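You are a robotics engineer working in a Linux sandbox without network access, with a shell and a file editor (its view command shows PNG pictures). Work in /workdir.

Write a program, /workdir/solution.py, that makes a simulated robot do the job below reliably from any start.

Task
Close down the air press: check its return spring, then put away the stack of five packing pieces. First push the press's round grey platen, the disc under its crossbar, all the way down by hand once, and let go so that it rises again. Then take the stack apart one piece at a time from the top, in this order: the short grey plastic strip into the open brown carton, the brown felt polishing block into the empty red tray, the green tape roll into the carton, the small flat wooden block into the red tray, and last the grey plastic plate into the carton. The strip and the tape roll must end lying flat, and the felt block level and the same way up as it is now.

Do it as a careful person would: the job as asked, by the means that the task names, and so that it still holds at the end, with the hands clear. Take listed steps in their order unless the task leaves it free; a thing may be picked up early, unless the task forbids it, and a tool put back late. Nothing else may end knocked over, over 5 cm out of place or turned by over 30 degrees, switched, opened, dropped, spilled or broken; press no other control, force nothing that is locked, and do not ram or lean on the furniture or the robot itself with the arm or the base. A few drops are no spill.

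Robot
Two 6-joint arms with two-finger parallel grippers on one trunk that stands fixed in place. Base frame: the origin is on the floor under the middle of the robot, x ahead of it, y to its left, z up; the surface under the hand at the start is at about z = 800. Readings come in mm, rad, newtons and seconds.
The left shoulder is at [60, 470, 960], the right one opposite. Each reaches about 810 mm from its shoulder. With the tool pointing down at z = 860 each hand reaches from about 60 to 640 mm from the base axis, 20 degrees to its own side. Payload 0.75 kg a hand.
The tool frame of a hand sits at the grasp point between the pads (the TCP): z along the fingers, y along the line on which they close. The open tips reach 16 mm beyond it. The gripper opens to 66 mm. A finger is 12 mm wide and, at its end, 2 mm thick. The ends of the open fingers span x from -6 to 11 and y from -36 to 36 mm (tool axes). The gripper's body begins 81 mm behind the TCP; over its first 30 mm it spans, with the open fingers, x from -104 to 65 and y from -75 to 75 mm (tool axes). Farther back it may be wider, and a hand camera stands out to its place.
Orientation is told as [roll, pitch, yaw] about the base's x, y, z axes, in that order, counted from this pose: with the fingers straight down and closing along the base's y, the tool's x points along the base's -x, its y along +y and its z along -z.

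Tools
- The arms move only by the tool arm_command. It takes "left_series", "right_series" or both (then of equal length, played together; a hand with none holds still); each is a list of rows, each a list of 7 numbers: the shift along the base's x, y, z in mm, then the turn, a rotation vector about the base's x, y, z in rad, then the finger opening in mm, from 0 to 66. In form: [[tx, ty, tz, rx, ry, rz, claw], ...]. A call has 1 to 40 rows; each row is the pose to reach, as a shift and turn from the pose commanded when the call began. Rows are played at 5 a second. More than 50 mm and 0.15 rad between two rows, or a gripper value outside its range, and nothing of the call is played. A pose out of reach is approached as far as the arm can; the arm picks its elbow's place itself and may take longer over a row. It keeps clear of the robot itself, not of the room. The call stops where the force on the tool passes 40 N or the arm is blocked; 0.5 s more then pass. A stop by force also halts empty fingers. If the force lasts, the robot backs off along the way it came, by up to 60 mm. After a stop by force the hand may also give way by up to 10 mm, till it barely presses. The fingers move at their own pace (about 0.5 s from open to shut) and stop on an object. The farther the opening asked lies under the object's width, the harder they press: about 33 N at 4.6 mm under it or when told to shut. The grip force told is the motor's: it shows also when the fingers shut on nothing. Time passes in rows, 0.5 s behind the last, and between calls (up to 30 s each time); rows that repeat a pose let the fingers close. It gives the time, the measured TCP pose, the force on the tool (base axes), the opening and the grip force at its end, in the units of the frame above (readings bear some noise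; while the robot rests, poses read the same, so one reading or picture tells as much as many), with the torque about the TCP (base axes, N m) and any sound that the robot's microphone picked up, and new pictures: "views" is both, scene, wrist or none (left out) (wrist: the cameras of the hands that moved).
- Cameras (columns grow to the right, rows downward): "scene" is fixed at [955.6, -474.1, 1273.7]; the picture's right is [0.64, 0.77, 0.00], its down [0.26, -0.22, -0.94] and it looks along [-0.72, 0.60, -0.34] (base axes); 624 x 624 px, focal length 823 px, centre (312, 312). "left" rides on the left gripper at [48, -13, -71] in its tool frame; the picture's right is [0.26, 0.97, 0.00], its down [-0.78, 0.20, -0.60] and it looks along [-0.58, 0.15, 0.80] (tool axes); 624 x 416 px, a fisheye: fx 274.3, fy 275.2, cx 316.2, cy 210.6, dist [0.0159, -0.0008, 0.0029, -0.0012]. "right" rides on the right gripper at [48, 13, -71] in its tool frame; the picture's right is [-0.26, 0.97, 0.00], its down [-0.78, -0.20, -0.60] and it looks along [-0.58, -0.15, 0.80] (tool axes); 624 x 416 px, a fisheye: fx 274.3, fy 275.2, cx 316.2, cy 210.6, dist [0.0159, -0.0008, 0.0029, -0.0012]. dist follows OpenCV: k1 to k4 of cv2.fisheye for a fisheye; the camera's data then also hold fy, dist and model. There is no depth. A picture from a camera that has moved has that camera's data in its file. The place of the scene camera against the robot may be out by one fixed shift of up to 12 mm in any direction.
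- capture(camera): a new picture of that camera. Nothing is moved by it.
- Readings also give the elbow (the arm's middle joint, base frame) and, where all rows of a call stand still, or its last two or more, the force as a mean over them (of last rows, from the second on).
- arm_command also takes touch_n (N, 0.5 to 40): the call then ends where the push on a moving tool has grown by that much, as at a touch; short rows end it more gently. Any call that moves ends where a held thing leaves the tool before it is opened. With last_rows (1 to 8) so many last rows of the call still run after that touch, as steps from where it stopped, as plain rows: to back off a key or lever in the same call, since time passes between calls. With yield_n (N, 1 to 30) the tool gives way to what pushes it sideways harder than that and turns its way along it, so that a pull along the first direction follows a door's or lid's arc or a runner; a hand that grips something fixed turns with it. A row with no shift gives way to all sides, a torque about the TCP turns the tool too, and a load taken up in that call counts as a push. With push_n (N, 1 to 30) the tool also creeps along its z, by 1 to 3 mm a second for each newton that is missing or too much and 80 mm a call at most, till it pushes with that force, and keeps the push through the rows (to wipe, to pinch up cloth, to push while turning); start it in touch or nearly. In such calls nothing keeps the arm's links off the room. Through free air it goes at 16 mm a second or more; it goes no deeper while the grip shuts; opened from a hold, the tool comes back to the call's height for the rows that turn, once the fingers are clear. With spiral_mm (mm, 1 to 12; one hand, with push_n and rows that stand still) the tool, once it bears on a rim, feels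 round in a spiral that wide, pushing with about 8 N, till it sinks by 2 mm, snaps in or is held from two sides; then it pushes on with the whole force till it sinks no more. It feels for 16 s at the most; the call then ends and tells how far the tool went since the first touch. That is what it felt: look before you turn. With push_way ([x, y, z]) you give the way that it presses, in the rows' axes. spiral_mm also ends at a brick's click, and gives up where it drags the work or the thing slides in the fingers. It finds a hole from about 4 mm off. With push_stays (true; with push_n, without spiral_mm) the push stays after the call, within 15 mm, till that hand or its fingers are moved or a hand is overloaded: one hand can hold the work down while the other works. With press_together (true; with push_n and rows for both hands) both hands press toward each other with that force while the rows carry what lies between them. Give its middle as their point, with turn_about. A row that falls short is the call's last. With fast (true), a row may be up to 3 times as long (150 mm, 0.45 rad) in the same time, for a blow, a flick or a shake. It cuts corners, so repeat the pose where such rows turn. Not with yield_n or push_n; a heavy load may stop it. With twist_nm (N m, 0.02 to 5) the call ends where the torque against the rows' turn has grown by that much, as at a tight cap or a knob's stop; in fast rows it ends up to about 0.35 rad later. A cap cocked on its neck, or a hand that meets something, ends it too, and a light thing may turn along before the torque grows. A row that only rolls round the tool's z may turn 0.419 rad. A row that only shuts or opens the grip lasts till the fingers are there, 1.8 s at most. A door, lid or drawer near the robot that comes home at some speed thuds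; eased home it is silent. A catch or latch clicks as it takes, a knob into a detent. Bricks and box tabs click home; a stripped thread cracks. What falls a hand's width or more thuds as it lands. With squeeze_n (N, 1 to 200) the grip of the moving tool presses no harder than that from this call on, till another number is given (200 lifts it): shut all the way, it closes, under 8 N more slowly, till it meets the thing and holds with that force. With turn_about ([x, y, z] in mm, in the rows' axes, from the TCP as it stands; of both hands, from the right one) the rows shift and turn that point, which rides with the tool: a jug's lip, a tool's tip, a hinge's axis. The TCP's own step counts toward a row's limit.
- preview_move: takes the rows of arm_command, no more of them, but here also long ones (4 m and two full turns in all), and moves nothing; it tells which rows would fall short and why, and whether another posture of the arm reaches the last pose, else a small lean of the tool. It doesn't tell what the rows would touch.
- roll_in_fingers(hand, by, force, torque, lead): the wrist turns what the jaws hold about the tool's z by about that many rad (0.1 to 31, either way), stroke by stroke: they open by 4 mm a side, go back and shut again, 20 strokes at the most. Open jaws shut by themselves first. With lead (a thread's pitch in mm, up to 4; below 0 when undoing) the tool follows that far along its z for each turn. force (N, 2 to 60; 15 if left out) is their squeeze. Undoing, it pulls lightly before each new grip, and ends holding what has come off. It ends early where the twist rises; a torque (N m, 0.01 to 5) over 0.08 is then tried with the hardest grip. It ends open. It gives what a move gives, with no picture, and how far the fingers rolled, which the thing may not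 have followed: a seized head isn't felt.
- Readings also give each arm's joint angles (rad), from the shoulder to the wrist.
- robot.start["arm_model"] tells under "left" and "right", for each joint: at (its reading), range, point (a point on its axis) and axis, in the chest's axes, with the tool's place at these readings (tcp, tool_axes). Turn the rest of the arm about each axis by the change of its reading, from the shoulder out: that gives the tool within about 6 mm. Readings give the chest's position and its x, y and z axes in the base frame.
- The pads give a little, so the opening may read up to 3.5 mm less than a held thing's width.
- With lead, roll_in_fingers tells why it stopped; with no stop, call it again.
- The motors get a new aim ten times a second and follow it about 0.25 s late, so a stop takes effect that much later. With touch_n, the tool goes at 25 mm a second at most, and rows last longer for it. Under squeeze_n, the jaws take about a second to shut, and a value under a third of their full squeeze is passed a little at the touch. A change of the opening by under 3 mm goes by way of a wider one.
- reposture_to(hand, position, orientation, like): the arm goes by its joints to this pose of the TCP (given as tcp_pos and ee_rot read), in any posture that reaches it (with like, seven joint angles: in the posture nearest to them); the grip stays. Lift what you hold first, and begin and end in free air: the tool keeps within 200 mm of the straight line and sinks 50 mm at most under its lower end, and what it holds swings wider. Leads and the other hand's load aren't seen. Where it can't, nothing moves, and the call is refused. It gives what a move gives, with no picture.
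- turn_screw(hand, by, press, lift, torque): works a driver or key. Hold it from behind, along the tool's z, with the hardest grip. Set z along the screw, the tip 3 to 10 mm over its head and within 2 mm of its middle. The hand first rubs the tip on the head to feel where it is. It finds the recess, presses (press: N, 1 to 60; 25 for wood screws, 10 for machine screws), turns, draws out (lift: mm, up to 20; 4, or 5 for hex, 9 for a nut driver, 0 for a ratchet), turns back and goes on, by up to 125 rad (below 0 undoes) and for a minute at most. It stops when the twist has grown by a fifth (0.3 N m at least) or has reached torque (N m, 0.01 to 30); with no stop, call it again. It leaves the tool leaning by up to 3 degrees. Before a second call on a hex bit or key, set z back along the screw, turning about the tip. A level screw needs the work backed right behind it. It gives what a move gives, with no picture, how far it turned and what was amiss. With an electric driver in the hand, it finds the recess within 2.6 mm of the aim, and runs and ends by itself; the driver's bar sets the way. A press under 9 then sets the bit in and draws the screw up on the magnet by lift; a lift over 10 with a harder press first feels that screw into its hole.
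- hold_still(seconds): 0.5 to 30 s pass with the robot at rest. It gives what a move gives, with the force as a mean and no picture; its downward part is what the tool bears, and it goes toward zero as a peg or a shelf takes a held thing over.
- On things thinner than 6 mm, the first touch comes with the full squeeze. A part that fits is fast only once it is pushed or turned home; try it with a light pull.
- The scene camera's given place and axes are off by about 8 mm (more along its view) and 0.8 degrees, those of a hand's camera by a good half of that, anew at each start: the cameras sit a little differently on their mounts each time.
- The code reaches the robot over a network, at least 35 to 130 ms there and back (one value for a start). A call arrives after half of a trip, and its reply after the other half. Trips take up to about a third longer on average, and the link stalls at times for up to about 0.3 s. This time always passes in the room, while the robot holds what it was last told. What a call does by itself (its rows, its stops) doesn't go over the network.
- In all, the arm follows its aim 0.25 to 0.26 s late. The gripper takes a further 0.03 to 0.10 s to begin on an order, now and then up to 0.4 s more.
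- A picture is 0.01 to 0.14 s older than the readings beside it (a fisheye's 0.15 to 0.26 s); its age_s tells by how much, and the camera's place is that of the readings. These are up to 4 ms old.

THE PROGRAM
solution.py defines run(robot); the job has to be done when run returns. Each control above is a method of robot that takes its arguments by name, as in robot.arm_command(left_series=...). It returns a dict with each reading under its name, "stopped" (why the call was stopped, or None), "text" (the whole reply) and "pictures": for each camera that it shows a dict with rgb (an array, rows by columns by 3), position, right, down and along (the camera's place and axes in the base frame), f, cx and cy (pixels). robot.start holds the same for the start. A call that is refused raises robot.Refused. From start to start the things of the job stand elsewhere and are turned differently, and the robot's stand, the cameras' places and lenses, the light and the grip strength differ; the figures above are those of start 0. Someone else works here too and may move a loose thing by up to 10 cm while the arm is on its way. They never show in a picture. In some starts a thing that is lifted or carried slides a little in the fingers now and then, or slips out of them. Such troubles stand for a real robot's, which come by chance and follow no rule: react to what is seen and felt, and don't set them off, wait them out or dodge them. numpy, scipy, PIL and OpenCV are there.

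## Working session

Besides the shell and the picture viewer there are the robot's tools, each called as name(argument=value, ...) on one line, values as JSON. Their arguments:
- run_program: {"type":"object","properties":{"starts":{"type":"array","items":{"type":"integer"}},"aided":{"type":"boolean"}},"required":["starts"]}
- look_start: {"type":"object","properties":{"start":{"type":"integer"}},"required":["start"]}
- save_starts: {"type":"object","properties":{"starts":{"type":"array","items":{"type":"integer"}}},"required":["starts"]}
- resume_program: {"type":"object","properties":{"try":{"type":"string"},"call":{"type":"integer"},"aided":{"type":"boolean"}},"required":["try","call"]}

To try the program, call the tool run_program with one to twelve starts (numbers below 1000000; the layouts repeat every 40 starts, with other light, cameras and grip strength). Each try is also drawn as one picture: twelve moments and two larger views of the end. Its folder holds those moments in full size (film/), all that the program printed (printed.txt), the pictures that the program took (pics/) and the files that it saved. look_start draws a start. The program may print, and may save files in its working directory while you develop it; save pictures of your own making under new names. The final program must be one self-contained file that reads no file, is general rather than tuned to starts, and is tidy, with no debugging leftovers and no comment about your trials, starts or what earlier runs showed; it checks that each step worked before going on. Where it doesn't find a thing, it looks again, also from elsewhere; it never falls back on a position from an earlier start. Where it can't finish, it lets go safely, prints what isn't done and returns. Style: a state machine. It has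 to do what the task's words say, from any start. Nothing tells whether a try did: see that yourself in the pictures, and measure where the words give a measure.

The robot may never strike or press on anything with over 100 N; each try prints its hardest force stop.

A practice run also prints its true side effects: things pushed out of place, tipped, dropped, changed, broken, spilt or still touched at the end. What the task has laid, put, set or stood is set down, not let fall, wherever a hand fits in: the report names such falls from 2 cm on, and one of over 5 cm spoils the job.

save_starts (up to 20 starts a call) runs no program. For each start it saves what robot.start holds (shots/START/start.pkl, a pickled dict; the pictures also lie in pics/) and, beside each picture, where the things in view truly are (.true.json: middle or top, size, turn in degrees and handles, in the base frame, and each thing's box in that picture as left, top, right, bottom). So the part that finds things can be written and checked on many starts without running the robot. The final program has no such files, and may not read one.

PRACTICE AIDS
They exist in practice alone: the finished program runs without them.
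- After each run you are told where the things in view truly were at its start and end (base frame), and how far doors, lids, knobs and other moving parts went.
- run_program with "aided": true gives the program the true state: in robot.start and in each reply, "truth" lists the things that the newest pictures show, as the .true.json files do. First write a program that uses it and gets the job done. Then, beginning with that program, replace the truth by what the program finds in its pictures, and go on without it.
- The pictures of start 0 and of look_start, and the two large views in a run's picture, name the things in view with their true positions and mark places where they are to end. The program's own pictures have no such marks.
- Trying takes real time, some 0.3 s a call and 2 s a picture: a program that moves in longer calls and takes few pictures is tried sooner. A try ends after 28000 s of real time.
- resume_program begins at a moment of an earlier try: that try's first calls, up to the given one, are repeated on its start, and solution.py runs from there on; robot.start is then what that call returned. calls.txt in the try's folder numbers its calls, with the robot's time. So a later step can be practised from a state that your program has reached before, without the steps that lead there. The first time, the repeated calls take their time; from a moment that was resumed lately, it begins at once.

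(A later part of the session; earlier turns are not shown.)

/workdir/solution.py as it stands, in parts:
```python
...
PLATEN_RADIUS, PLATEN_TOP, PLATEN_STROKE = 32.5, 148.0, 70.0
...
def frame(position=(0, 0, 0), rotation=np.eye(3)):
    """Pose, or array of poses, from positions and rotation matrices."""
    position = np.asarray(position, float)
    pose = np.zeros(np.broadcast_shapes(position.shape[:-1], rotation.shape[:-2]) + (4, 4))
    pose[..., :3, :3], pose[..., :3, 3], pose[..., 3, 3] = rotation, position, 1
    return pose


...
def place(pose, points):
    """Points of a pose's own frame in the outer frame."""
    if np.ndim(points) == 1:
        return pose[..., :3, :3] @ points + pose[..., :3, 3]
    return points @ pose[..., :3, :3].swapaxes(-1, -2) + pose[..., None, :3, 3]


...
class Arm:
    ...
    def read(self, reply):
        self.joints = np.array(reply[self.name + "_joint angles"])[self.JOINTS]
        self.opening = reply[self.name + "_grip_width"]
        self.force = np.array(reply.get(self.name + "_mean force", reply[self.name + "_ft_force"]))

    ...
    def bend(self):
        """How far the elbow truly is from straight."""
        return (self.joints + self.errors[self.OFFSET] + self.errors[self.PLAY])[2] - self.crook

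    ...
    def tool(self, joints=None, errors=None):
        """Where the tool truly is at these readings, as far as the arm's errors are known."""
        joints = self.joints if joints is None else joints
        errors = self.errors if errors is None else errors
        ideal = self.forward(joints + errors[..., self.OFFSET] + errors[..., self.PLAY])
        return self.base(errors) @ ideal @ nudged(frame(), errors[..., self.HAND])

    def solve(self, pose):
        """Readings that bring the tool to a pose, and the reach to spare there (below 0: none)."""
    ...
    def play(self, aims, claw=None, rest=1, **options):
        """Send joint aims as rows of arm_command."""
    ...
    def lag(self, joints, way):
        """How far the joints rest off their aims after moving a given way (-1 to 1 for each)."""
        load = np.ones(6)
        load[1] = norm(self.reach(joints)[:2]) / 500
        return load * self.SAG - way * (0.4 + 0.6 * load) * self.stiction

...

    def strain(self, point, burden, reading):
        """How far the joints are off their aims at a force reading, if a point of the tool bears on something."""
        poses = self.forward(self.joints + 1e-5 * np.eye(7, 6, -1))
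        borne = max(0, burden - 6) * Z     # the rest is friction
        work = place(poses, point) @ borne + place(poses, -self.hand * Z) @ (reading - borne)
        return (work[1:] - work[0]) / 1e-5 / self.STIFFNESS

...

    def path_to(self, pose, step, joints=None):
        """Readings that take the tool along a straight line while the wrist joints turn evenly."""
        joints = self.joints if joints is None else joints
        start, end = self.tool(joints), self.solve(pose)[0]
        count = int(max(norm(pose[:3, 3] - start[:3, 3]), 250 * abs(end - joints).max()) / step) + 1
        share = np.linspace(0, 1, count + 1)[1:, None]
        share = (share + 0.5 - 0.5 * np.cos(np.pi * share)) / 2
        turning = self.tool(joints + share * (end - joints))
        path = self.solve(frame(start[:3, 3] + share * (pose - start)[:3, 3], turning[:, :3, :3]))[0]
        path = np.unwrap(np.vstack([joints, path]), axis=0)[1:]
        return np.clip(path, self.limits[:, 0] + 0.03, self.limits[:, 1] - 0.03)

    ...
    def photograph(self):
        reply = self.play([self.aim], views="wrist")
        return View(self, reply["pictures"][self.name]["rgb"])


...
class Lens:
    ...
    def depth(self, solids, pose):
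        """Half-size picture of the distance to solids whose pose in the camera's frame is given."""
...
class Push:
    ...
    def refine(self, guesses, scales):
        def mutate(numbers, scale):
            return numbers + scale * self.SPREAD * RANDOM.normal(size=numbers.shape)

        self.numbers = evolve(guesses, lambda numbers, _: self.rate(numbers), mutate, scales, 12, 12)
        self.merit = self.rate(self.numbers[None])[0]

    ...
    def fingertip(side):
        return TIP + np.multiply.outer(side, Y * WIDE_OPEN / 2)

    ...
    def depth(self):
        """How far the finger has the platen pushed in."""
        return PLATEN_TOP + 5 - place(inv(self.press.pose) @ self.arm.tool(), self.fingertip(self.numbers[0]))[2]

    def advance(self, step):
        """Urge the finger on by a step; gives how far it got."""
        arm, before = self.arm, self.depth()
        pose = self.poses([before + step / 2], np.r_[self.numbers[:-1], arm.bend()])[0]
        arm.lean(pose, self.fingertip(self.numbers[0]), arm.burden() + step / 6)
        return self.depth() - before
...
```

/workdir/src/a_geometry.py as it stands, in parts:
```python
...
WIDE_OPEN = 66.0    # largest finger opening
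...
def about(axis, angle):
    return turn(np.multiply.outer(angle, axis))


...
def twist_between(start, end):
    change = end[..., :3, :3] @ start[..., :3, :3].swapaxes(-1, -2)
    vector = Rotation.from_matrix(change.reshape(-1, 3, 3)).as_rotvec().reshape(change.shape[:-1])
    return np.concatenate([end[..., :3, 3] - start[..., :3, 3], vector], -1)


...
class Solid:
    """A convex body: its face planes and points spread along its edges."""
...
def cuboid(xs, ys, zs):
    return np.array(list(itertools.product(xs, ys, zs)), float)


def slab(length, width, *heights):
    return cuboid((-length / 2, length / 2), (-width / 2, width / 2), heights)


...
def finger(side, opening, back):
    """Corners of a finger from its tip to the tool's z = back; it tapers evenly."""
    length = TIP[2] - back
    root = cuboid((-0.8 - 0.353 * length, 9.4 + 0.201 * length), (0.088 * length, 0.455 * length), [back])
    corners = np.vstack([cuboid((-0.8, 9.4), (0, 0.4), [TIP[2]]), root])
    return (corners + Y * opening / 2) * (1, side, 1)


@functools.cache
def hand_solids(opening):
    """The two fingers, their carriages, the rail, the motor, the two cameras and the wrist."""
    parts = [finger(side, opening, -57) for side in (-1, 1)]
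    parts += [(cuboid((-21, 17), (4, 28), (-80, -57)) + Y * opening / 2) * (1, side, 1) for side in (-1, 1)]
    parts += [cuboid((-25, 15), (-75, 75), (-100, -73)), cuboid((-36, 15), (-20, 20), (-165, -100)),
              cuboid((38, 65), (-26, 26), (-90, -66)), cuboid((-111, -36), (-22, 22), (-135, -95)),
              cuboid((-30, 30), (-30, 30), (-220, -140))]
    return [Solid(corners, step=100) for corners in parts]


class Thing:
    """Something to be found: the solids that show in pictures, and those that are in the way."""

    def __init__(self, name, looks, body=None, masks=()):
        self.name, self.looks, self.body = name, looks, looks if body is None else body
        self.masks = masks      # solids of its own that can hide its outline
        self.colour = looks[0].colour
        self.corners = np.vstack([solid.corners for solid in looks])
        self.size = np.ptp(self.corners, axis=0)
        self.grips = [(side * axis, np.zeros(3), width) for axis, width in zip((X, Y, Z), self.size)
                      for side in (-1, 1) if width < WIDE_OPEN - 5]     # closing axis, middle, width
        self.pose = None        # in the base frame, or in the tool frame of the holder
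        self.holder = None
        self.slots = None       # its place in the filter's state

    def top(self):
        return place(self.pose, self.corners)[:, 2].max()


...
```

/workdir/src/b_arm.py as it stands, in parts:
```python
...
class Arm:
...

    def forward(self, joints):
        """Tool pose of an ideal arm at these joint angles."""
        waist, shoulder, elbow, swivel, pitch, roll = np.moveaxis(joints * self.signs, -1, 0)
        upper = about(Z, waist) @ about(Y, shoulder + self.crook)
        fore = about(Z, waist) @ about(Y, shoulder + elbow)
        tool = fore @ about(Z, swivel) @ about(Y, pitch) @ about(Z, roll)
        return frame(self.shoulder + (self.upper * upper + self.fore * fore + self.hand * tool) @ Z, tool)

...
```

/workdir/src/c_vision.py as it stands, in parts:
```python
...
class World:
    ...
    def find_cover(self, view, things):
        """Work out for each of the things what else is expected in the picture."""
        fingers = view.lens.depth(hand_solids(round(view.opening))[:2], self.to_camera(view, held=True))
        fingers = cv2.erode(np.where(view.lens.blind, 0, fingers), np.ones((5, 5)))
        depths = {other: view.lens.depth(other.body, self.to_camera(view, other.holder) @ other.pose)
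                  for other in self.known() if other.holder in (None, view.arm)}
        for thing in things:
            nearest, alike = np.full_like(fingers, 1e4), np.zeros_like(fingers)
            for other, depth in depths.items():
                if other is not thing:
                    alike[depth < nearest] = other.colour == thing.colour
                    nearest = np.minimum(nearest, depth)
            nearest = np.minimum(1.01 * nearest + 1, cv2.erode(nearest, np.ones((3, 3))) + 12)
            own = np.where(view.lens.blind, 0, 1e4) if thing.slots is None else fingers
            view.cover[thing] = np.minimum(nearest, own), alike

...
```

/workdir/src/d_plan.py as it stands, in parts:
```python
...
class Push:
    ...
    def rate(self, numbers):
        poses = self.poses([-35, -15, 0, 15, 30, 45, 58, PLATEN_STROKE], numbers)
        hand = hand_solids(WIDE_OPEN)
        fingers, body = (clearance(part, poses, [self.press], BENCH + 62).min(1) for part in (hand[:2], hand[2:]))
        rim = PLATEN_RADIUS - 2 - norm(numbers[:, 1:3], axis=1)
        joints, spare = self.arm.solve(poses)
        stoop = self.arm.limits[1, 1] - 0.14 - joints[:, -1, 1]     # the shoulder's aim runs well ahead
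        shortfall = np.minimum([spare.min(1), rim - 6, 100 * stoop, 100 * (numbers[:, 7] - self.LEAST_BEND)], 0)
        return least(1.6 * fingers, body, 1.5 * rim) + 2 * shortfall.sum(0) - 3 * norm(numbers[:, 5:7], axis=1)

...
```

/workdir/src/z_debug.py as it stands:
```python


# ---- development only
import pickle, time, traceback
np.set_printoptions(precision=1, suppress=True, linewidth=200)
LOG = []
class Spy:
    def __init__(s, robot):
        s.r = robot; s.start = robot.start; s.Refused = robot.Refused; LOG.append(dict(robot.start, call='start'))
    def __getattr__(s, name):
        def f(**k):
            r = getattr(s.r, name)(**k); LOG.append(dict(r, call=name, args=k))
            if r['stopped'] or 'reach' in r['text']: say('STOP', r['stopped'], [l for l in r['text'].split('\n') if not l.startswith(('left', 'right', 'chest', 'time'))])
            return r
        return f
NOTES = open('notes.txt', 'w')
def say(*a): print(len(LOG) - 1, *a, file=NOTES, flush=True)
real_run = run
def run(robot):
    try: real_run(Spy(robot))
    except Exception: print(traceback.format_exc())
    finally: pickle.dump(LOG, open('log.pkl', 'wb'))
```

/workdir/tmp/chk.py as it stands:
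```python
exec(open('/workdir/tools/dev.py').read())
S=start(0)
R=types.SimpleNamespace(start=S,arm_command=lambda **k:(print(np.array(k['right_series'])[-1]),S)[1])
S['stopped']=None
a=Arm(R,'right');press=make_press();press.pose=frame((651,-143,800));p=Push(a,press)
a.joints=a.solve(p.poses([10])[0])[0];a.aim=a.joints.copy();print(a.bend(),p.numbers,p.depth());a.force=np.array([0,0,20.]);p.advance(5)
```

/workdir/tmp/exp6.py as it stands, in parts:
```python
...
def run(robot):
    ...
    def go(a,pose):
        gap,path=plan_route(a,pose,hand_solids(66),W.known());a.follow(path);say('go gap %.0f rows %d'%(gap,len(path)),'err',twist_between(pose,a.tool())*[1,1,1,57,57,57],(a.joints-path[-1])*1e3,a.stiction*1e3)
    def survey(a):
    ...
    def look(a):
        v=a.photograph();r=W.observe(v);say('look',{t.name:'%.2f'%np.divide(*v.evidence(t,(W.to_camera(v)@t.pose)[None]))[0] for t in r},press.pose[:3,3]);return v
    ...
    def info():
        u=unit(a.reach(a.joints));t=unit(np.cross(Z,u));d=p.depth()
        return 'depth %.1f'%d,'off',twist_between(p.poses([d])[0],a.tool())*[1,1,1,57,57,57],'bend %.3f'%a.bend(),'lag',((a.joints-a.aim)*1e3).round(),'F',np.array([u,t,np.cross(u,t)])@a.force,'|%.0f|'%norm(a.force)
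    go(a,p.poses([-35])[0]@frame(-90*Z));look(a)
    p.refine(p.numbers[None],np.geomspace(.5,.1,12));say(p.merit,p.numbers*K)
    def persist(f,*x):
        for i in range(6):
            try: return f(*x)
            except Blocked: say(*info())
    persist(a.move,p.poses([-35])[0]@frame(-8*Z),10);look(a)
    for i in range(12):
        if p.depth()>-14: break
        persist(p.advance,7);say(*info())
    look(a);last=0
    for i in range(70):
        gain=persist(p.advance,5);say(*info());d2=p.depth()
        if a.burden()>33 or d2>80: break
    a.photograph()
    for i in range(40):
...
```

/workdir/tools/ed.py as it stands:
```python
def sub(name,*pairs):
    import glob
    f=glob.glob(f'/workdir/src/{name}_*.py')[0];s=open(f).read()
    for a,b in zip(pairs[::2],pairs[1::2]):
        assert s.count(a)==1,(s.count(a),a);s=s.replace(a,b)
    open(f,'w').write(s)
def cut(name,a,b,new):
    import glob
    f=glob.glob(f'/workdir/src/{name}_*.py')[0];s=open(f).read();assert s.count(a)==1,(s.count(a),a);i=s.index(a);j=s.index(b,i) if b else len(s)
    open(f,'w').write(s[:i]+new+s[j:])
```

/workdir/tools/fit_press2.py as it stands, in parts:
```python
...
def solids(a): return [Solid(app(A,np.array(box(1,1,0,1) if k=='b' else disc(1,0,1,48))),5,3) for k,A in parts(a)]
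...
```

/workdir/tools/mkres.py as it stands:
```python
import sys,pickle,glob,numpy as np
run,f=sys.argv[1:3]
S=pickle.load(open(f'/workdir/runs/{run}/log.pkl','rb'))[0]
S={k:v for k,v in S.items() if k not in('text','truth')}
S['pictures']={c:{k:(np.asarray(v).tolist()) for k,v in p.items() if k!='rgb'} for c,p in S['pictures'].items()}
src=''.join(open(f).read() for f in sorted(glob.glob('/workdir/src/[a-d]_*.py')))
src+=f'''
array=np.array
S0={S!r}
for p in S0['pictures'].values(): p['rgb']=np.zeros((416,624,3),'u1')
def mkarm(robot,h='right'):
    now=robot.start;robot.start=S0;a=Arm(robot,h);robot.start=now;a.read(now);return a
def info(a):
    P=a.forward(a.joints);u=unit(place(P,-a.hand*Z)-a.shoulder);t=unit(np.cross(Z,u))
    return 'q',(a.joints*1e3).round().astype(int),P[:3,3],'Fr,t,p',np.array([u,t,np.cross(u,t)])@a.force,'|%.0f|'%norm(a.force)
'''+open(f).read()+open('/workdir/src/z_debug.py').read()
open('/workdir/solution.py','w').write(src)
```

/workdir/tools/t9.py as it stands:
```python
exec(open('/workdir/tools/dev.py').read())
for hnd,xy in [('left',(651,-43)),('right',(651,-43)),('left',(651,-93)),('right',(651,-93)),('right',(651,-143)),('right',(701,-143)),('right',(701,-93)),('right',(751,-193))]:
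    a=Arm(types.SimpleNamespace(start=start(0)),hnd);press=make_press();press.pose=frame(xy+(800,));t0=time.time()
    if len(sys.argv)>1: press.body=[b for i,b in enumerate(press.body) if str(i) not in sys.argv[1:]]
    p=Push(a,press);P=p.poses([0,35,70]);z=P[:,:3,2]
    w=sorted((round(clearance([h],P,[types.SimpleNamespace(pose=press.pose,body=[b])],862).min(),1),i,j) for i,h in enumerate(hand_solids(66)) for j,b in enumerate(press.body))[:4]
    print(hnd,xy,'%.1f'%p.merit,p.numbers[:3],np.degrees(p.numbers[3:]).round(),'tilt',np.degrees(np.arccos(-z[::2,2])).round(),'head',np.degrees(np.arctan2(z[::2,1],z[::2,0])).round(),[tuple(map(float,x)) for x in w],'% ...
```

View /workdir/tmp/a.png

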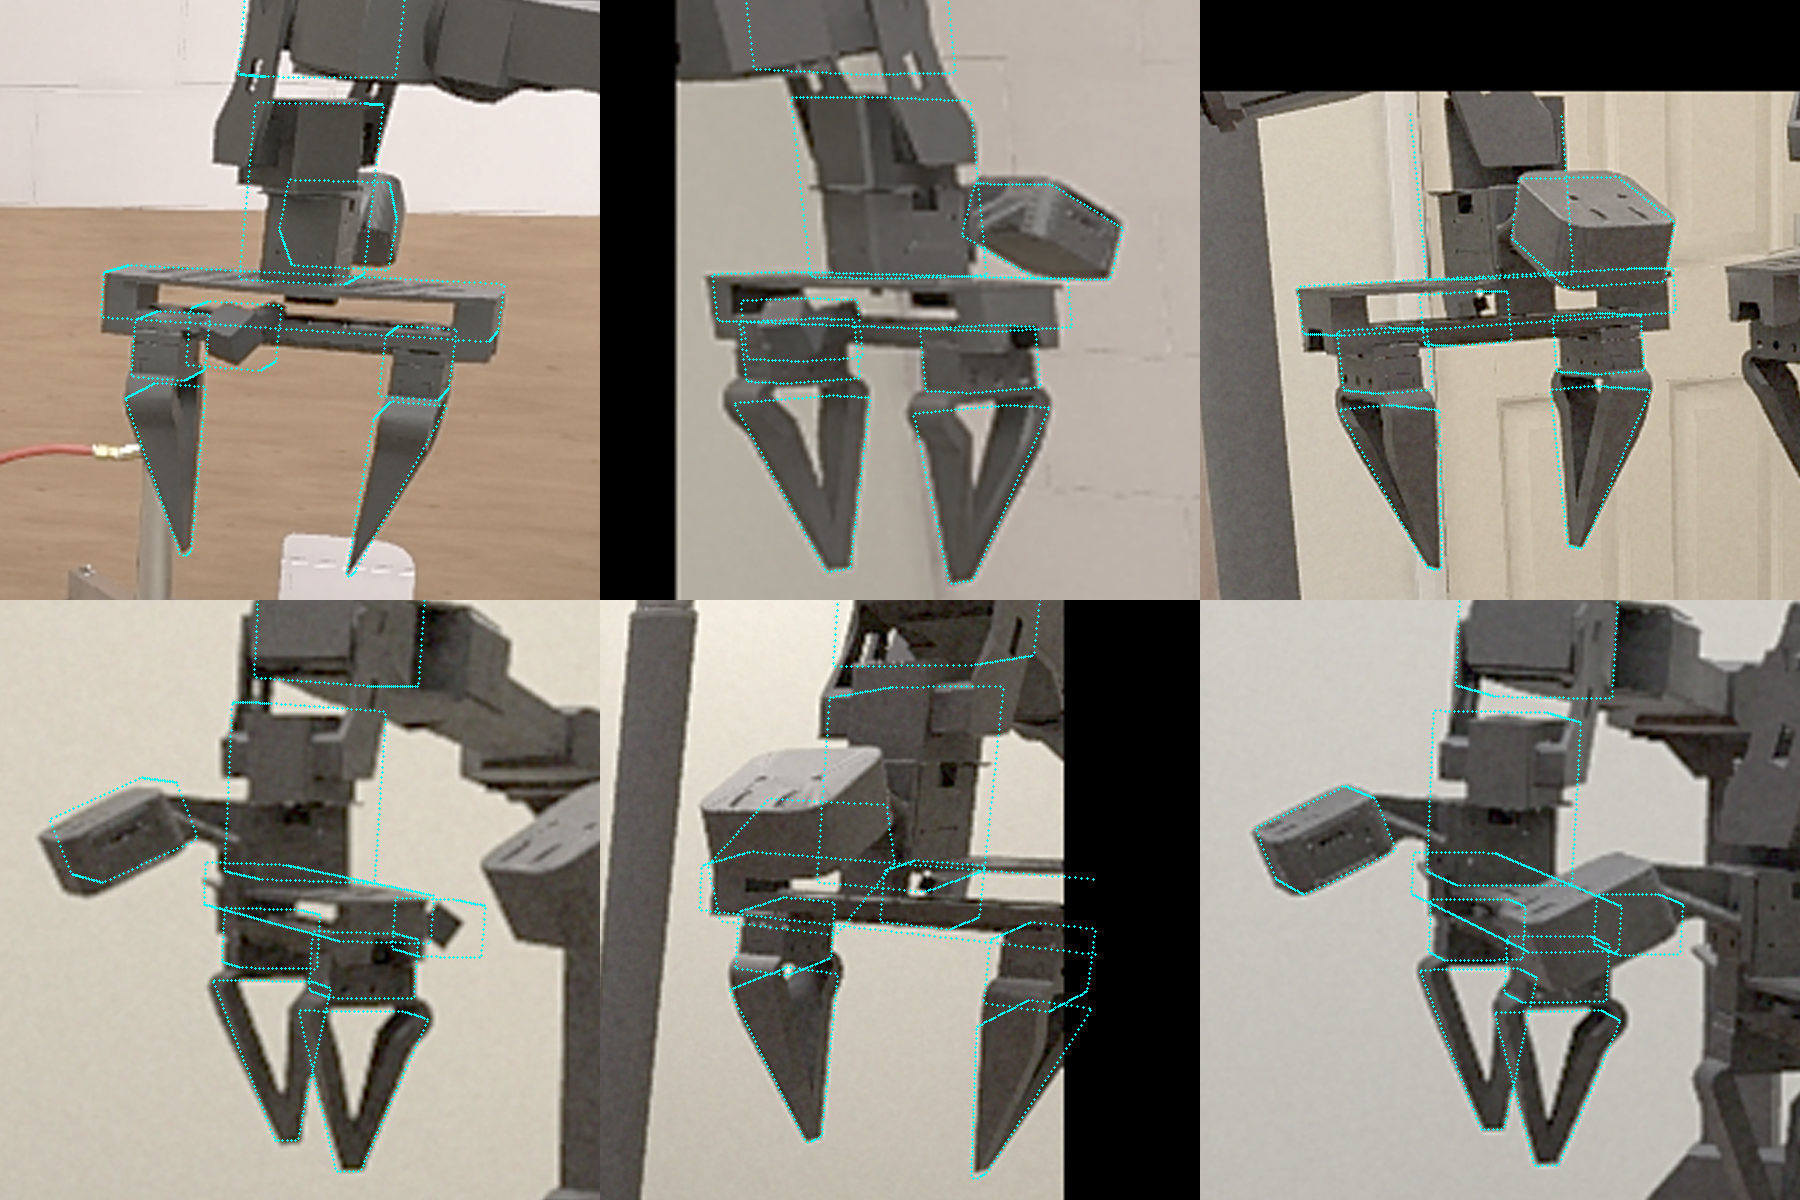

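```bash
cd /workdir && PYTHONPATH=tools python - <<'E'
from ed import *
cut('a','@functools.cache','class Thing','''@functools.cache
def hand_solids(arm_side, opening):
    """The two fingers, their carriages, the rail, the motor, the two cameras and the wrist."""
    parts = [finger(side, opening, -56) for side in (-1, 1)]
    parts += [(cuboid((-20, 16), (4, 27), (-80, -56)) + Y * opening / 2) * (1, side, 1) for side in (-1, 1)]
    parts += [np.vstack([cuboid((-24, 14), (-75, 75), (-99, -81)), cuboid((-12, 5), (-72, 72), [-73])]),
              cuboid((-36, 15), (-20, 20), (-165, -99)),
              slab(15, 17, -7.5, 7.5) @ about(Y, 0.63) + (53.5, -14.5 * arm_side, -78.5),
              cuboid((-22, 55), (-22, 22), (-12, 12)) @ about(Y, -0.44) + (-87, 0, -115),
              cuboid((-30, 30), (-30, 30), (-220, -140))]
    return [Solid(corners, step=100) for corners in parts]


''')
sub('c','hand_solids(round(view.opening))','view.arm.solids(view.opening)')
sub('d','hand = hand_solids(WIDE_OPEN)','hand = self.arm.solids(WIDE_OPEN)')
sub('b','''    def forward(self''','''    def solids(self, opening):
        return hand_solids(self.side, round(opening))

    def forward(self''')
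E
sed -i 's/hand_solids(66)/a.solids(66)/' tools/t9.py tmp/exp6.py
sed -e 's/p=Push(a,press);/p=Push(a,press);m0=p.merit;p.refine(p.numbers[None],np.geomspace(1,.05,60));print("%.1f"%m0,end=" ");/' tools/t9.py > tmp/t9b.py
python tmp/t9b.py > tmp/o1 & (sed -e 's/^for hnd/Push.LEAST_BEND=0.2;RANDOM=np.random.default_rng(5)\nfor hnd/' tmp/t9b.py > tmp/t9c.py; python tmp/t9c.py > tmp/o2); wait; cat tmp/o1; echo; cat tmp/o2
```

```text
8.6 left (651, -43) 8.9 [ 1.   3.3 22.3] [  57. -155.  -29.    7.   43.] tilt [86. 74.] head [-20. -26.] [(7.7, 0.0, 4.0), (8.1, 1.0, 0.0), (8.3, 1.0, 5.0), (9.4, 0.0, 0.0)] 10s
-0.3 right (651, -43) 0.0 [ -1.  -13.2  20.6] [-54.  48.  15.   6.  22.] tilt [62. 52.] head [ 4. 11.] [(1.3, 4.0, 5.0), (1.4, 4.0, 0.0), (2.4, 4.0, 1.0), (2.6, 0.0, 0.0)] 11s
-6.3 left (651, -93) -5.5 [-1.   0.1 24.5] [ 45.  31. -23. -17.  31.] tilt [87. 79.] head [-31. -32.] [(4.4, 0.0, 5.0), (4.9, 0.0, 6.0), (5.9, 1.0, 11.0), (6.7, 4.0, 5.0)] 10s
10.6 right (651, -93) 11.0 [-1.   0.7 21.5] [-45.  37.   4.  -2.  21.] tilt [53. 47.] head [1. 2.] [(8.8, 0.0, 0.0), (8.8, 0.0, 4.0), (11.9, 2.0, 5.0), (12.0, 4.0, 5.0)] 11s
11.4 right (651, -143) 12.0 [-1.  -1.6 19.9] [-55.  36.  13.  -1.  36.] tilt [58. 46.] head [-10.  -5.] [(9.8, 0.0, 0.0), (10.1, 0.0, 4.0), (13.1, 2.0, 5.0), (13.2, 7.0, 9.0)] 12s
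9.8 right (701, -143) 10.2 [-1.   1.8 21.8] [-39.  30.   1.   0.  21.] tilt [52. 47.] head [4. 4.] [(8.0, 0.0, 0.0), (8.6, 0.0, 4.0), (10.9, 4.0, 0.0), (10.9, 5.0, 5.0)] 11s
-1.2 right (701, -93) -0.0 [-1.  -9.7 22.5] [-30.  18.  -1.   0.  21.] tilt [50. 46.] head [17. 16.] [(0.3, 4.0, 5.0), (0.5, 4.0, 0.0), (1.7, 4.0, 1.0), (1.9, 0.0, 0.0)] 11s
5.7 right (751, -193) 6.1 [-1.   0.6 24.3] [-29.  20.  -0.   0.  21.] tilt [52. 48.] head [11. 10.] [(5.9, 0.0, 0.0), (6.5, 4.0, 5.0), (6.5, 6.0, 5.0), (6.7, 4.0, 0.0)] 11s

7.7 left (651, -43) 8.3 [-1.   5.3 22.4] [ 50.  35. -25.   5.  45.] tilt [86. 78.] head [-26. -30.] [(6.9, 1.0, 4.0), (7.1, 0.0, 5.0), (7.9, 1.0, 0.0), (9.7, 0.0, 6.0)] 11s
-0.1 right (651, -43) 0.3 [-1.  -4.6 24. ] [-35.  30.   0.   0.  21.] tilt [52. 48.] head [17. 16.] [(0.8, 4.0, 5.0), (1.0, 4.0, 0.0), (1.4, 0.0, 0.0), (2.2, 4.0, 1.0)] 11s
-6.5 left (651, -93) -5.4 [-1.   0.1 24.4] [ 46.  30. -24. -15.  31.] tilt [88. 79.] head [-31. -32.] [(4.2, 0.0, 5.0), (5.1, 0.0, 6.0), (6.6, 1.0, 11.0), (6.8, 4.0, 5.0)] 10s
10.4 right (651, -93) 10.9 [-1.   0.6 21.4] [-46.  37.   5.  -2.  21.] tilt [54. 47.] head [0. 2.] [(8.9, 0.0, 0.0), (9.3, 0.0, 4.0), (11.9, 2.0, 5.0), (11.9, 5.0, 5.0)] 12s
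11.6 right (651, -143) 11.9 [ 1.  -1.6 21.1] [ -41. -155.    5.    1.   17.] tilt [42. 36.] head [-11. -11.] [(9.0, 1.0, 4.0), (9.5, 1.0, 0.0), (13.2, 5.0, 5.0), (13.3, 3.0, 0.0)] 11s
9.8 right (701, -143) 10.2 [-1.   2.3 21.9] [-38.  31.   1.  -1.  21.] tilt [52. 48.] head [4. 4.] [(8.0, 0.0, 0.0), (8.6, 0.0, 4.0), (10.9, 4.0, 5.0), (10.9, 5.0, 5.0)] 11s
-1.0 right (701, -93) 0.0 [ -1.  -11.   21.9] [-31.  20.  -0.   0.  21.] tilt [50. 46.] head [16. 15.] [(0.4, 4.0, 5.0), (0.6, 4.0, 0.0), (1.6, 0.0, 0.0), (1.6, 4.0, 1.0)] 11s
5.5 right (751, -193) 6.1 [-1.   2.1 24.4] [-29.  19.   0.   1.  21.] tilt [53. 49.] head [11. 11.] [(5.9, 0.0, 0.0), (6.5, 6.0, 5.0), (6.6, 4.0, 0.0), (6.6, 4.0, 5.0)] 10s
```

```bash
cd /workdir && PYTHONPATH=tools python - <<'E'
from ed import *
sub('b','''np.array(reply.get(self.name + "_mean force", reply[self.name + "_ft_force"]))''','''np.array(reply[self.name + "_ft_force"])''')
cut('b','    def strain(','    def path_to(','''    def bearing(self, joints, point, burden, reading):
        """The aim that goes with a force reading while a point of the tool bears on something."""
        poses = self.forward(joints + 1e-5 * np.eye(7, 6, -1))
        borne = max(0, burden - 6) * Z     # the rest is friction
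        work = place(poses, point) @ borne + place(poses, -self.hand * Z) @ (reading - borne)
        return joints - self.lag(joints, 0) - (work[1:] - work[0]) / 1e-5 / self.STIFFNESS

    def lean(self, poses, point, burdens, rest=1):
        """Pass through poses while bearing straight down with a point of the tool."""
        self.aim = np.r_[self.bearing(self.joints, point, self.burden(), self.force)[:3], self.aim[3:]]
        self.play([self.bearing(joints, point, burden, burden * Z)
                   for joints, burden in zip(self.solve(poses)[0], burdens)], rest=rest)

''')
cut('d','    def advance(','','''    def lean(self, depths, burdens):
        poses = self.poses(depths, np.r_[self.numbers[:-1], self.arm.bend()])
        self.arm.lean(poses, self.fingertip(self.numbers[0]), burdens)

    def stroke(self):
        depths = np.r_[np.arange(self.depth(), PLATEN_STROKE - 8, 24), PLATEN_STROKE]
        self.lean(np.r_[depths, PLATEN_STROKE], np.r_[24 + 0.17 * depths, 44])
''')
s=open('tmp/exp6.py').read()
i=s.index("    for i in range(12)")
s=s[:i]+'''    def lean(*x):
        try: p.lean(*x)
        except Blocked: pass
        say(*info())
    lean([-30,-25,-20,-15],[4]*4);look(a);p.refine(p.numbers[None],np.geomspace(.3,.1,12));say(p.merit,p.numbers*K)
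    lean([-10,-5,-1,-1,-1],[4,4,6,12,18])
    for i in range(7):
        d=p.depth()
        try: p.stroke()
        except Blocked: pass
        say(*info())
        if p.depth()-d<1.5 and d>55: break
    a.photograph()
    D=np.arange(p.depth(),0,-8);lean(D,0.12*D)
    lean([0,-8,-16,-24,-30,-35],[-7]*6)
    look(a);persist(a.move,p.poses([-35])[0]@frame(-90*Z),10);look(a)
'''
open('tmp/exp6.py','w').write(s)
E
sed -i "s/say('STOP', r\['stopped'\], .*/say('STOP', (r['stopped'] or 'reach')[:90], len(k.get('left_series', k.get('right_series', ()))))/" src/z_debug.py
cat src/[a-y]_*.py tmp/exp6.py src/z_debug.py > solution.py; sed -i 's/p.advance(5)/p.stroke()/;s/)\[-1\]),S/)),S/' tmp/chk.py; python tmp/chk.py
```

```text
0.36959192695360854 [ 1.  -1.4 20.8 -0.8 -2.6  0.2 -0.   0.4] 10.000000000000142
[[ -11.6    1.5  -25.3    0.     0.1   -0.    66. ]
 [ -18.    -1.6  -60.     0.     0.2   -0.    66. ]
 [ -24.9   -5.4  -94.1    0.     0.2   -0.    66. ]
 [ -28.7   -7.7 -111.     0.1    0.3   -0.    66. ]
 [ -39.3  -12.2 -136.     0.     0.3   -0.    66. ]
 [ -39.3  -12.2 -136.     0.     0.3   -0.    66. ]]
```

run_program(starts=[1,3], aided=true)

```text
start 1: the program ran to its end; ended at 87 s after 31 calls; force stops 7, the hardest at 40 N; side effects: none; picture: runs/015_start1/film.png
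truly, at the start (base frame, mm): press platen middle [651.0, -93.0, 946.0], slid to -0.0 (shut 0.0, open 70.0); short grey plastic strip middle [360.0, -80.0, 882.0], turned -90.0 degrees; coaster carton middle [348.0, 107.0, 822.0], turned -8.0 degrees; felt polishing block middle [360.0, -80.0, 858.0], turned -90.0 degrees; red parts tray middle [295.0, -250.0, 816.0], turned -178.0 degrees; insulating tape middle [360.0, -80.0, 832.0], turned -90.0 degrees; wooden packing piece middle [360.0, -80.0, 819.0], turned -90.0 degrees; grey plastic plate middle [360.0, -80.0, 807.0], turned -90.0 degrees; clamp pad middle [527.0, -184.0, 830.0], slid to -0.0 (shut 0.0, open 30.0); pine blank middle [572.0, 197.0, 834.0], turned -88.0 degrees; pine blank middle [571.0, 197.0, 822.0], turned -88.0 degrees; pine blank middle [572.0, 197.0, 810.0], turned -90.0 degrees; black suction head middle [653.0, -345.0, 885.0], turned -90.0 degrees; blue parts box middle [570.0, 255.0, 822.0], turned -90.0 degrees; grooved pine coaster middle [669.0, -214.0, 864.0], turned -90.0 degrees
truly, at the end (base frame, mm): press platen middle [651.0, -93.0, 946.0], slid to -0.0 (shut 0.0, open 70.0); short grey plastic strip middle [360.0, -80.0, 882.0], turned -90.0 degrees; coaster carton middle [348.0, 107.0, 822.0], turned -8.0 degrees; felt polishing block middle [360.0, -80.0, 858.0], turned -90.0 degrees; red parts tray middle [295.0, -250.0, 816.0], turned -178.0 degrees; insulating tape middle [360.0, -80.0, 832.0], turned -90.0 degrees; wooden packing piece middle [360.0, -80.0, 819.0], turned -90.0 degrees; grey plastic plate middle [360.0, -80.0, 807.0], turned -90.0 degrees; clamp pad middle [527.0, -184.0, 830.0], slid to -0.0 (shut 0.0, open 30.0); grooved pine coaster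 middle [669.0, -214.0, 864.0], turned -90.0 degrees; pine blank middle [572.0, 197.0, 834.0], turned -88.0 degrees; pine blank middle [571.0, 197.0, 822.0], turned -88.0 degrees; pine blank middle [572.0, 197.0, 810.0], turned -90.0 degrees; black suction head middle [653.0, -345.0, 885.0], turned -90.0 degrees; blue glue dauber middle [690.0, 195.0, 826.0], turned -80.0 degrees; transfer pusher middle [681.0, -319.0, 873.0], slid to -0.0 (shut 0.0, open 122.0)
truly, parts that move: press platen slides from 0 (shut) to 70 (open) mm: -0 at the start, -0 to 34.5 on the way, -0 at the end; clamp pad slides from 0 (shut) to 30 (open) mm: -0 at the start, -0 to -0 on the way, -0 at the end; fittings drawer slides from 0 (shut) to 340 (open) mm: 0 at the start, 0 to 0 on the way, 0 at the end; transfer pusher slides from 0 (shut) to 122 (open) mm: -0 at the start, -0 to -0 on the way, -0 at the end

start 3: the program ran to its end; ended at 88 s after 31 calls; force stops 7, the hardest at 42 N; side effects: none; picture: runs/015_start3/film.png
truly, at the start (base frame, mm): press platen middle [701.0, -93.0, 946.0], slid to -0.0 (shut 0.0, open 70.0); short grey plastic strip middle [410.0, -80.0, 882.0], turned -90.0 degrees; coaster carton middle [466.0, 76.0, 822.0], turned -171.0 degrees; felt polishing block middle [410.0, -80.0, 858.0], turned -90.0 degrees; red parts tray middle [349.0, -269.0, 816.0], turned 163.0 degrees; insulating tape middle [410.0, -80.0, 832.0], turned -90.0 degrees; wooden packing piece middle [410.0, -80.0, 819.0], turned -90.0 degrees; grey plastic plate middle [410.0, -80.0, 807.0], turned -90.0 degrees; clamp pad middle [577.0, -184.0, 830.0], slid to -0.0 (shut 0.0, open 30.0); pine blank middle [622.0, 197.0, 834.0], turned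 -88.0 degrees
truly, at the end (base frame, mm): press platen middle [701.0, -93.0, 946.0], slid to -0.0 (shut 0.0, open 70.0); short grey plastic strip middle [410.0, -80.0, 882.0], turned -90.0 degrees; coaster carton middle [466.0, 76.0, 822.0], turned -171.0 degrees; felt polishing block middle [410.0, -80.0, 858.0], turned -90.0 degrees; red parts tray middle [349.0, -269.0, 816.0], turned 163.0 degrees; insulating tape middle [410.0, -80.0, 832.0], turned -90.0 degrees; wooden packing piece middle [410.0, -80.0, 819.0], turned -90.0 degrees; grey plastic plate middle [410.0, -80.0, 807.0], turned -90.0 degrees; clamp pad middle [577.0, -184.0, 830.0], slid to -0.0 (shut 0.0, open 30.0); grooved pine coaster middle [719.0, -214.0, 864.0], turned -90.0 degrees; pine blank middle [622.0, 197.0, 834.0], turned -88.0 degrees; pine blank middle [621.0, 197.0, 822.0], turned -88.0 degrees; pine blank middle [622.0, 197.0, 810.0], turned -90.0 degrees; black suction head middle [703.0, -345.0, 885.0], turned -90.0 degrees; transfer pusher middle [731.0, -319.0, 873.0], slid to -0.0 (shut 0.0, open 122.0); blue glue dauber middle [740.0, 195.0, 826.0], turned -80.0 degrees
truly, parts that move: press platen slides from 0 (shut) to 70 (open) mm: -0 at the start, -0 to 25.1 on the way, -0 at the end; clamp pad slides from 0 (shut) to 30 (open) mm: -0 at the start, -0 to -0 on the way, -0 at the end; fittings drawer slides from 0 (shut) to 340 (open) mm: 0 at the start, 0 to 0 on the way, 0 at the end; transfer pusher slides from 0 (shut) to 122 (open) mm: -0 at the start, -0 to -0 on the way, -0 at the end
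```

```bash
cd /workdir && for s in 1 3; do tail -n +12 runs/015_start$s/notes.txt | cut -c1-150; done
```

```text
11 [(np.float64(11.315467971191618), array([ -1. ,  -0.8,  21.3, -48.7,  36.8,   7.2,  -0.7,   0.4])), (np.float64(7.046230577760364), array([ -1. ,  
12 go gap 30 rows 10 err [ 0.8 -0.9 -1.7  0.7  0.7  0.7] [ -7.8 -10.5  17.8  18.4 -22.2  -4.8] [ 2.9 20.4 10.8  2.2  3.1  1.6]
13 look {'press': '0.87'} [640.4 -86.5 800. ]
13 11.028842845382046 [ -1.    0.2  21.9 -47.5  35.3   6.    0.5   0.4]
15 look {'press': '0.89'} [640.4 -86.4 800. ]
16 depth -16.9 off [-0.6 -0.5 -0.1  0.  -0.4  0.8] bend 0.434 lag [ 1. -3. 11. -2. -3. -3.] F [-9.6 -0.   4.1] |10|
17 look {'press': '0.92'} [640.5 -86.4 800. ]
17 11.072218020646329 [ -1.    0.2  20.7 -47.4  37.7   5.8  -1.6   0.4]
18 depth 1.0 off [-2.2  1.3 -0.7 -0.9 -0.7  1.2] bend 0.433 lag [  5. -44. -23. -50.  -9. -33.] F [10.9 -0.5 21. ] |24|
19 STOP stopped in row 5 (right hand): the force on the tool passed its limit at 40 N (the reading 6
19 depth 34.4 off [-3.8  0.2  0.1  0.   0.1  2.1] bend 0.478 lag [ 0. 16.  8.  0.  0.  0.] F [-7.7  1.7  2.3] |8|
20 STOP stopped in row 4 (right hand): the force on the tool passed its limit at 40 N (the reading 7
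20 depth 18.9 off [-2.1  1.4 -0.2 -0.4  0.   2.9] bend 0.467 lag [ 0. 16.  8.  0.  0.  0.] F [-11.2  -0.5   4.1] |12|
21 STOP stopped in row 3 (right hand): the force on the tool passed its limit at 40 N (the reading 6
21 depth 19.3 off [-2.4  1.3 -0.9 -1.  -0.9  3.2] bend 0.492 lag [ 0. 16.  8.  0.  0.  0.] F [-4.4 -0.6 -0.4] |4|
22 STOP stopped in row 4 (right hand): the force on the tool passed its limit at 40 N (the reading 7
22 depth 20.4 off [-2.6  1.6 -1.2 -1.3 -1.3  3.8] bend 0.513 lag [ 0. 16.  8.  0.  0.  0.] F [-5.7  0.6  2.5] |6|
23 STOP stopped in row 4 (right hand): the force on the tool passed its limit at 40 N (the reading 7
23 depth 17.3 off [-3.2  1.8 -1.3 -1.6 -1.2  4. ] bend 0.511 lag [ 0. 16.  8.  0.  0.  0.] F [-5.4  1.2  4.5] |7|
24 STOP stopped in row 4 (right hand): the force on the tool passed its limit at 40 N (the reading 7
24 depth 14.0 off [-3.8  0.9 -0.7 -0.6 -1.   3.9] bend 0.537 lag [ 0. 16.  8.  0.  0.  0.] F [-15.   -0.    5.1] |16|
25 STOP stopped in row 4 (right hand): the force on the tool passed its limit at 40 N (the reading 7
25 depth 10.4 off [-3.4  1.7 -0.9 -0.7 -1.5  4.3] bend 0.546 lag [ 0. 16.  8.  0.  0.  0.] F [-12.1  -0.1   3.7] |13|
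27 depth 3.3 off [-1.8  1.1 -0.3  0.5 -2.   2.8] bend 0.536 lag [  2.  24.   1.  -2.   1. -13.] F [-3.5  0.3  0. ] |4|
28 depth -39.8 off [ 0.6 -0.8  0.3  1.4 -1.5  1.9] bend 0.513 lag [-0. 42. -4.  7.  7. -6.] F [33.7  0.7 -6.7] |34|
29 look {'press': '0.89'} [640.5 -86.4 800. ]
31 look {'press': '0.87'} [640.5 -86.4 800. ]
11 [(np.float64(0.00867087295083524), array([ -1. ,  -3.5,  24.3, -43.2,  43.7,   8.8,   0.7,   0.4])), (np.float64(-185.70270621217435), array([  1. 
12 go gap 30 rows 11 err [0.6 1.4 0.2 0.4 0.6 0.6] [ -4.6   0.7  -7.3  30.5  -9.8 -25.6] [ 2.5 18.4  8.1  2.7  3.5  1.1]
13 look {'press': '0.88'} [701.1 -97.1 800. ]
13 0.3853525647231072 [ -1.   -4.1  23.9 -44.4  42.    9.7   2.5   0.4]
15 look {'press': '0.90'} [701.1 -97.1 800. ]
16 depth -19.0 off [ 0.2 -0.9 -0.1  0.9 -1.6  1.6] bend 0.487 lag [ -0.  -4.  11. -12. -12.   9.] F [-6.3  0.7  4.3] |8|
17 look {'press': '0.95'} [701.1 -97.1 800. ]
17 0.18650850281921794 [ -1.   -4.4  24.  -50.   49.7  15.1   2.6   0.4]
18 depth 0.3 off [ 0.6 -0.9 -1.2 -1.  -2.   2.3] bend 0.485 lag [ -1. -43. -26. -61. -21. -31.] F [30.1  0.2 17.8] |35|
19 STOP stopped in row 4 (right hand): the force on the tool passed its limit at 40 N (the reading 6
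19 depth 17.2 off [-0.3 -2.   0.3  1.  -0.8  1.9] bend 0.494 lag [ 0. 16.  8.  0.  0.  0.] F [-16.7  -0.8   4.2] |17|
20 STOP stopped in row 4 (right hand): the force on the tool passed its limit at 40 N (the reading 7
20 depth 14.6 off [-0.6 -1.1 -0.3  0.2 -1.2  2.6] bend 0.501 lag [ 0. 16.  8.  0.  0.  0.] F [-11.9   1.2   3.2] |12|
21 STOP stopped in row 5 (right hand): the force on the tool passed its limit at 40 N (the reading 8
21 depth 13.4 off [-3.1 -0.9 -0.8 -0.8 -1.2  3.1] bend 0.522 lag [ 0. 16.  8.  0.  0.  0.] F [-11.2  -1.1   2.4] |11|
22 STOP stopped in row 4 (right hand): the force on the tool passed its limit at 40 N (the reading 8
22 depth 11.7 off [-2.3 -1.8 -0.9 -0.6 -1.8  3.1] bend 0.536 lag [ 0. 16.  8.  0.  0.  0.] F [0.3 0.3 2.9] |3|
23 STOP stopped in row 5 (right hand): the force on the tool passed its limit at 40 N (the reading 8
23 depth 12.9 off [-2.8 -0.5 -1.2 -0.9 -2.2  3.7] bend 0.546 lag [ 0. 16.  8.  0.  0.  0.] F [-7.2  0.4  2.6] |8|
24 STOP stopped in row 4 (right hand): the force on the tool passed its limit at 40 N (the reading 8
24 depth 11.7 off [-4.3 -1.9 -1.4 -1.2 -2.4  3.8] bend 0.574 lag [ 0. 16.  8.  0.  0.  0.] F [-6.1  0.5  2.4] |7|
25 STOP stopped in row 6 (right hand): the force on the tool passed its limit at 42 N (the reading 8
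25 depth 23.8 off [-4.5 -2.9 -0.   1.  -1.8  3.6] bend 0.592 lag [ 0. 16.  8.  0.  0.  0.] F [-15.6  -1.1   2.9] |16|
27 depth -1.8 off [-1.8  1.1  0.   1.6 -2.6  3.9] bend 0.571 lag [ 2. 20. -3. -1. -3. -7.] F [ 8.5 -0.5 -3. ] |9|
28 depth -29.1 off [-2.4  0.6 -0.3  0.8 -2.3  3.6] bend 0.558 lag [ -1.  52.   6.  12.   3. -23.] F [ 3.3 -1.5 -8.5] |9|
29 look {'press': '0.94'} [701.1 -97.  800. ]
31 look {'press': '0.86'} [701.1 -97.  800. ]
```

```bash
cd /workdir && python - <<'E'
import pickle,numpy as np
np.set_printoptions(precision=2,suppress=True,linewidth=200)
for s in(1,3):
  L=pickle.load(open(f'runs/015_start{s}/log.pkl','rb'))
  for i in range(16,29):
    r=L[i];R=np.array(r['args']['right_series']);tr=[t for t in r.get('truth',[]) if 'platen' in t['name']]
    print(i,'%.2f'%(r['time']-L[i-1]['time']),len(R),(r['stopped'] or '')[:16],R[:,2].round(),r['right_tcp_pos'],r['right_ft_force'],r.get('right_mean force'),tr and tr[0]['centre'][2])
E
```

```text
16 1.70 5  [-12. -17. -22. -27. -27.] [608.4, -25.2, 979.8] [-6.7, -7.8, 2.0] None 946.0
17 1.00 2  [0. 0.] [608.5, -25.3, 979.5] [-6.6, -7.5, 1.6] [-7.21, -7.42, 2.27] 946.0
18 3.00 6  [ -7. -12. -22. -46. -69. -69.] [612.9, -27.7, 962.6] [4.9, 4.9, 22.6] None 946.0
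19 1.50 6 stopped in row 5 [ -10.  -49.  -86. -119. -147. -147.] [611.9, -29.6, 929.9] [-6.6, -4.8, 1.1] None 911.0
20 1.30 7 stopped in row 4 [ -35.  -69. -102. -140. -157. -186. -186.] [612.8, -27.9, 944.3] [-7.5, -9.1, 2.2] None 926.0
21 1.10 6 stopped in row 3 [ -44.  -88. -126. -167. -196. -196.] [612.4, -27.3, 944.1] [-2.4, -3.6, -1.1] None 927.0
22 1.30 7 stopped in row 4 [ -34.  -67. -100. -137. -178. -207. -207.] [612.3, -27.0, 942.4] [-4.5, -4.1, 1.6] None 925.0
23 1.30 7 stopped in row 4 [ -31.  -62.  -92. -129. -169. -197. -197.] [611.9, -27.0, 946.5] [-4.9, -3.7, 3.6] None 930.0
24 1.20 7 stopped in row 4 [ -42.  -84. -122. -144. -166. -195. -195.] [610.7, -27.4, 949.9] [-10.4, -11.7, 2.5] None 933.0
25 1.30 7 stopped in row 4 [ -42.  -82. -120. -145. -170. -198. -198.] [611.3, -27.2, 951.7] [-8.3, -9.4, 1.6] None 935.0
26 1.00 2  [0. 0.] [611.4, -26.7, 953.5] [-6.2, -5.9, 1.6] [-6.49, -5.94, 1.66] 937.0
27 1.20 3  [ 6. 16. 16.] [612.2, -26.3, 961.0] [-2.5, -2.4, -0.6] None 943.0
28 2.00 7  [23. 31. 39. 47. 53. 58. 58.] [606.3, -20.5, 1004.9] [21.8, 26.5, 1.5] None 946.0
16 1.80 5  [ -8. -13. -18. -23. -23.] [659.7, -44.3, 979.5] [-5.6, -4.2, 3.0] None 946.0
17 1.00 2  [0. 0.] [659.7, -44.4, 979.1] [-4.4, -4.7, 2.3] [-6.02, -4.9, 2.99] 946.0
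18 3.10 6  [ -8. -13. -23. -48. -74. -74.] [664.6, -46.9, 959.3] [19.8, 18.6, 22.0] None 945.0
19 1.40 6 stopped in row 4 [ -17.  -53.  -88. -121. -152. -152.] [664.8, -49.1, 947.8] [-12.2, -12.0, 1.8] None 928.0
20 1.30 7 stopped in row 4 [ -32.  -64.  -95. -131. -174. -206. -206.] [664.6, -48.4, 949.0] [-9.9, -7.3, 1.5] None 931.0
21 1.50 8 stopped in row 5 [ -32.  -64.  -95. -131. -155. -178. -210. -210.] [662.2, -48.7, 948.4] [-7.7, -8.5, 0.8] None 931.0
22 1.30 8 stopped in row 4 [ -32.  -64.  -96. -132. -168. -181. -212. -212.] [662.1, -48.7, 949.9] [-0.3, 0.1, 2.9] None 933.0
23 1.50 8 stopped in row 5 [ -31.  -61.  -91. -127. -163. -178. -210. -210.] [662.4, -48.5, 948.8] [-5.8, -4.7, 1.6] None 932.0
24 1.30 8 stopped in row 4 [ -32.  -63.  -94. -130. -166. -179. -211. -211.] [660.6, -49.2, 949.6] [-5.0, -3.9, 1.5] None 933.0
25 1.70 8 stopped in row 6 [ -31.  -62.  -93. -129. -165. -180. -211. -211.] [660.8, -50.4, 941.0] [-11.2, -11.3, 0.8] None 921.0
26 0.90 2  [0. 0.] [661.8, -49.2, 947.2] [-3.1, -1.5, 4.1] [-4.45, -3.02, 3.23] 928.0
27 1.50 4  [ 7. 17. 26. 26.] [662.1, -45.4, 962.8] [6.9, 5.6, -1.7] None 946.0
28 2.00 7  [12. 20. 28. 36. 42. 47. 47.] [655.7, -40.2, 989.6] [4.5, 2.2, -7.7] None 946.0
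```

```bash
cd /workdir && cat > tmp/exp7.py <<'E'
def run(robot):
    a=mkarm(robot);pt=np.zeros(3)
    a.aim=a.bearing(a.joints,pt,0,a.force)
    def tau():
        W=frame(-a.hand*Z);q=a.joints;J=twist_between(a.forward(q)@W,a.forward(q+1e-5*np.eye(6))@W)/1e-5;return (J[:,:3]@a.force/1e3)[:3]
    def series(name,dq,n):
        out=[]
        for i in range(n):
            r=a.play([a.aim+np.array(dq)*1e-3],rest=0);t=tau();out.append('%d:%.1f'%(a.joints[2]*1e3,a.joints[2]*1e3-t[2]/.215))
        say(name,' '.join(out),'|',*info(a))
    series('still',[0]*6,3)
    series('elbow+2',[0,0,2,0,0,0],8)
    series('elbow-2',[0,0,-2,0,0,0],12)
    series('elbow+2',[0,0,2,0,0,0],5)
    series('sh-1',[0,-1,0,0,0,0],12)
    series('sh-3',[0,-3,0,0,0,0],10)
    series('sh+7',[0,7,0,0,0,0],5)
    series('sh-7',[0,-7,0,0,0,0],5)
    series('pitch+6',[0,0,0,0,6,0],6)
    series('pitch-6',[0,0,0,0,-6,0],6)
    series('swiv+6',[0,0,0,6,0,0],5)
    series('swiv-6',[0,0,0,-6,0,0],5)
    series('waist+4',[4,0,0,0,0,0],4)
    series('waist-4',[-4,0,0,0,0,0],4)
E
python tools/mkres.py 015_start1 tmp/exp7.py
```

```text
(no output)
```

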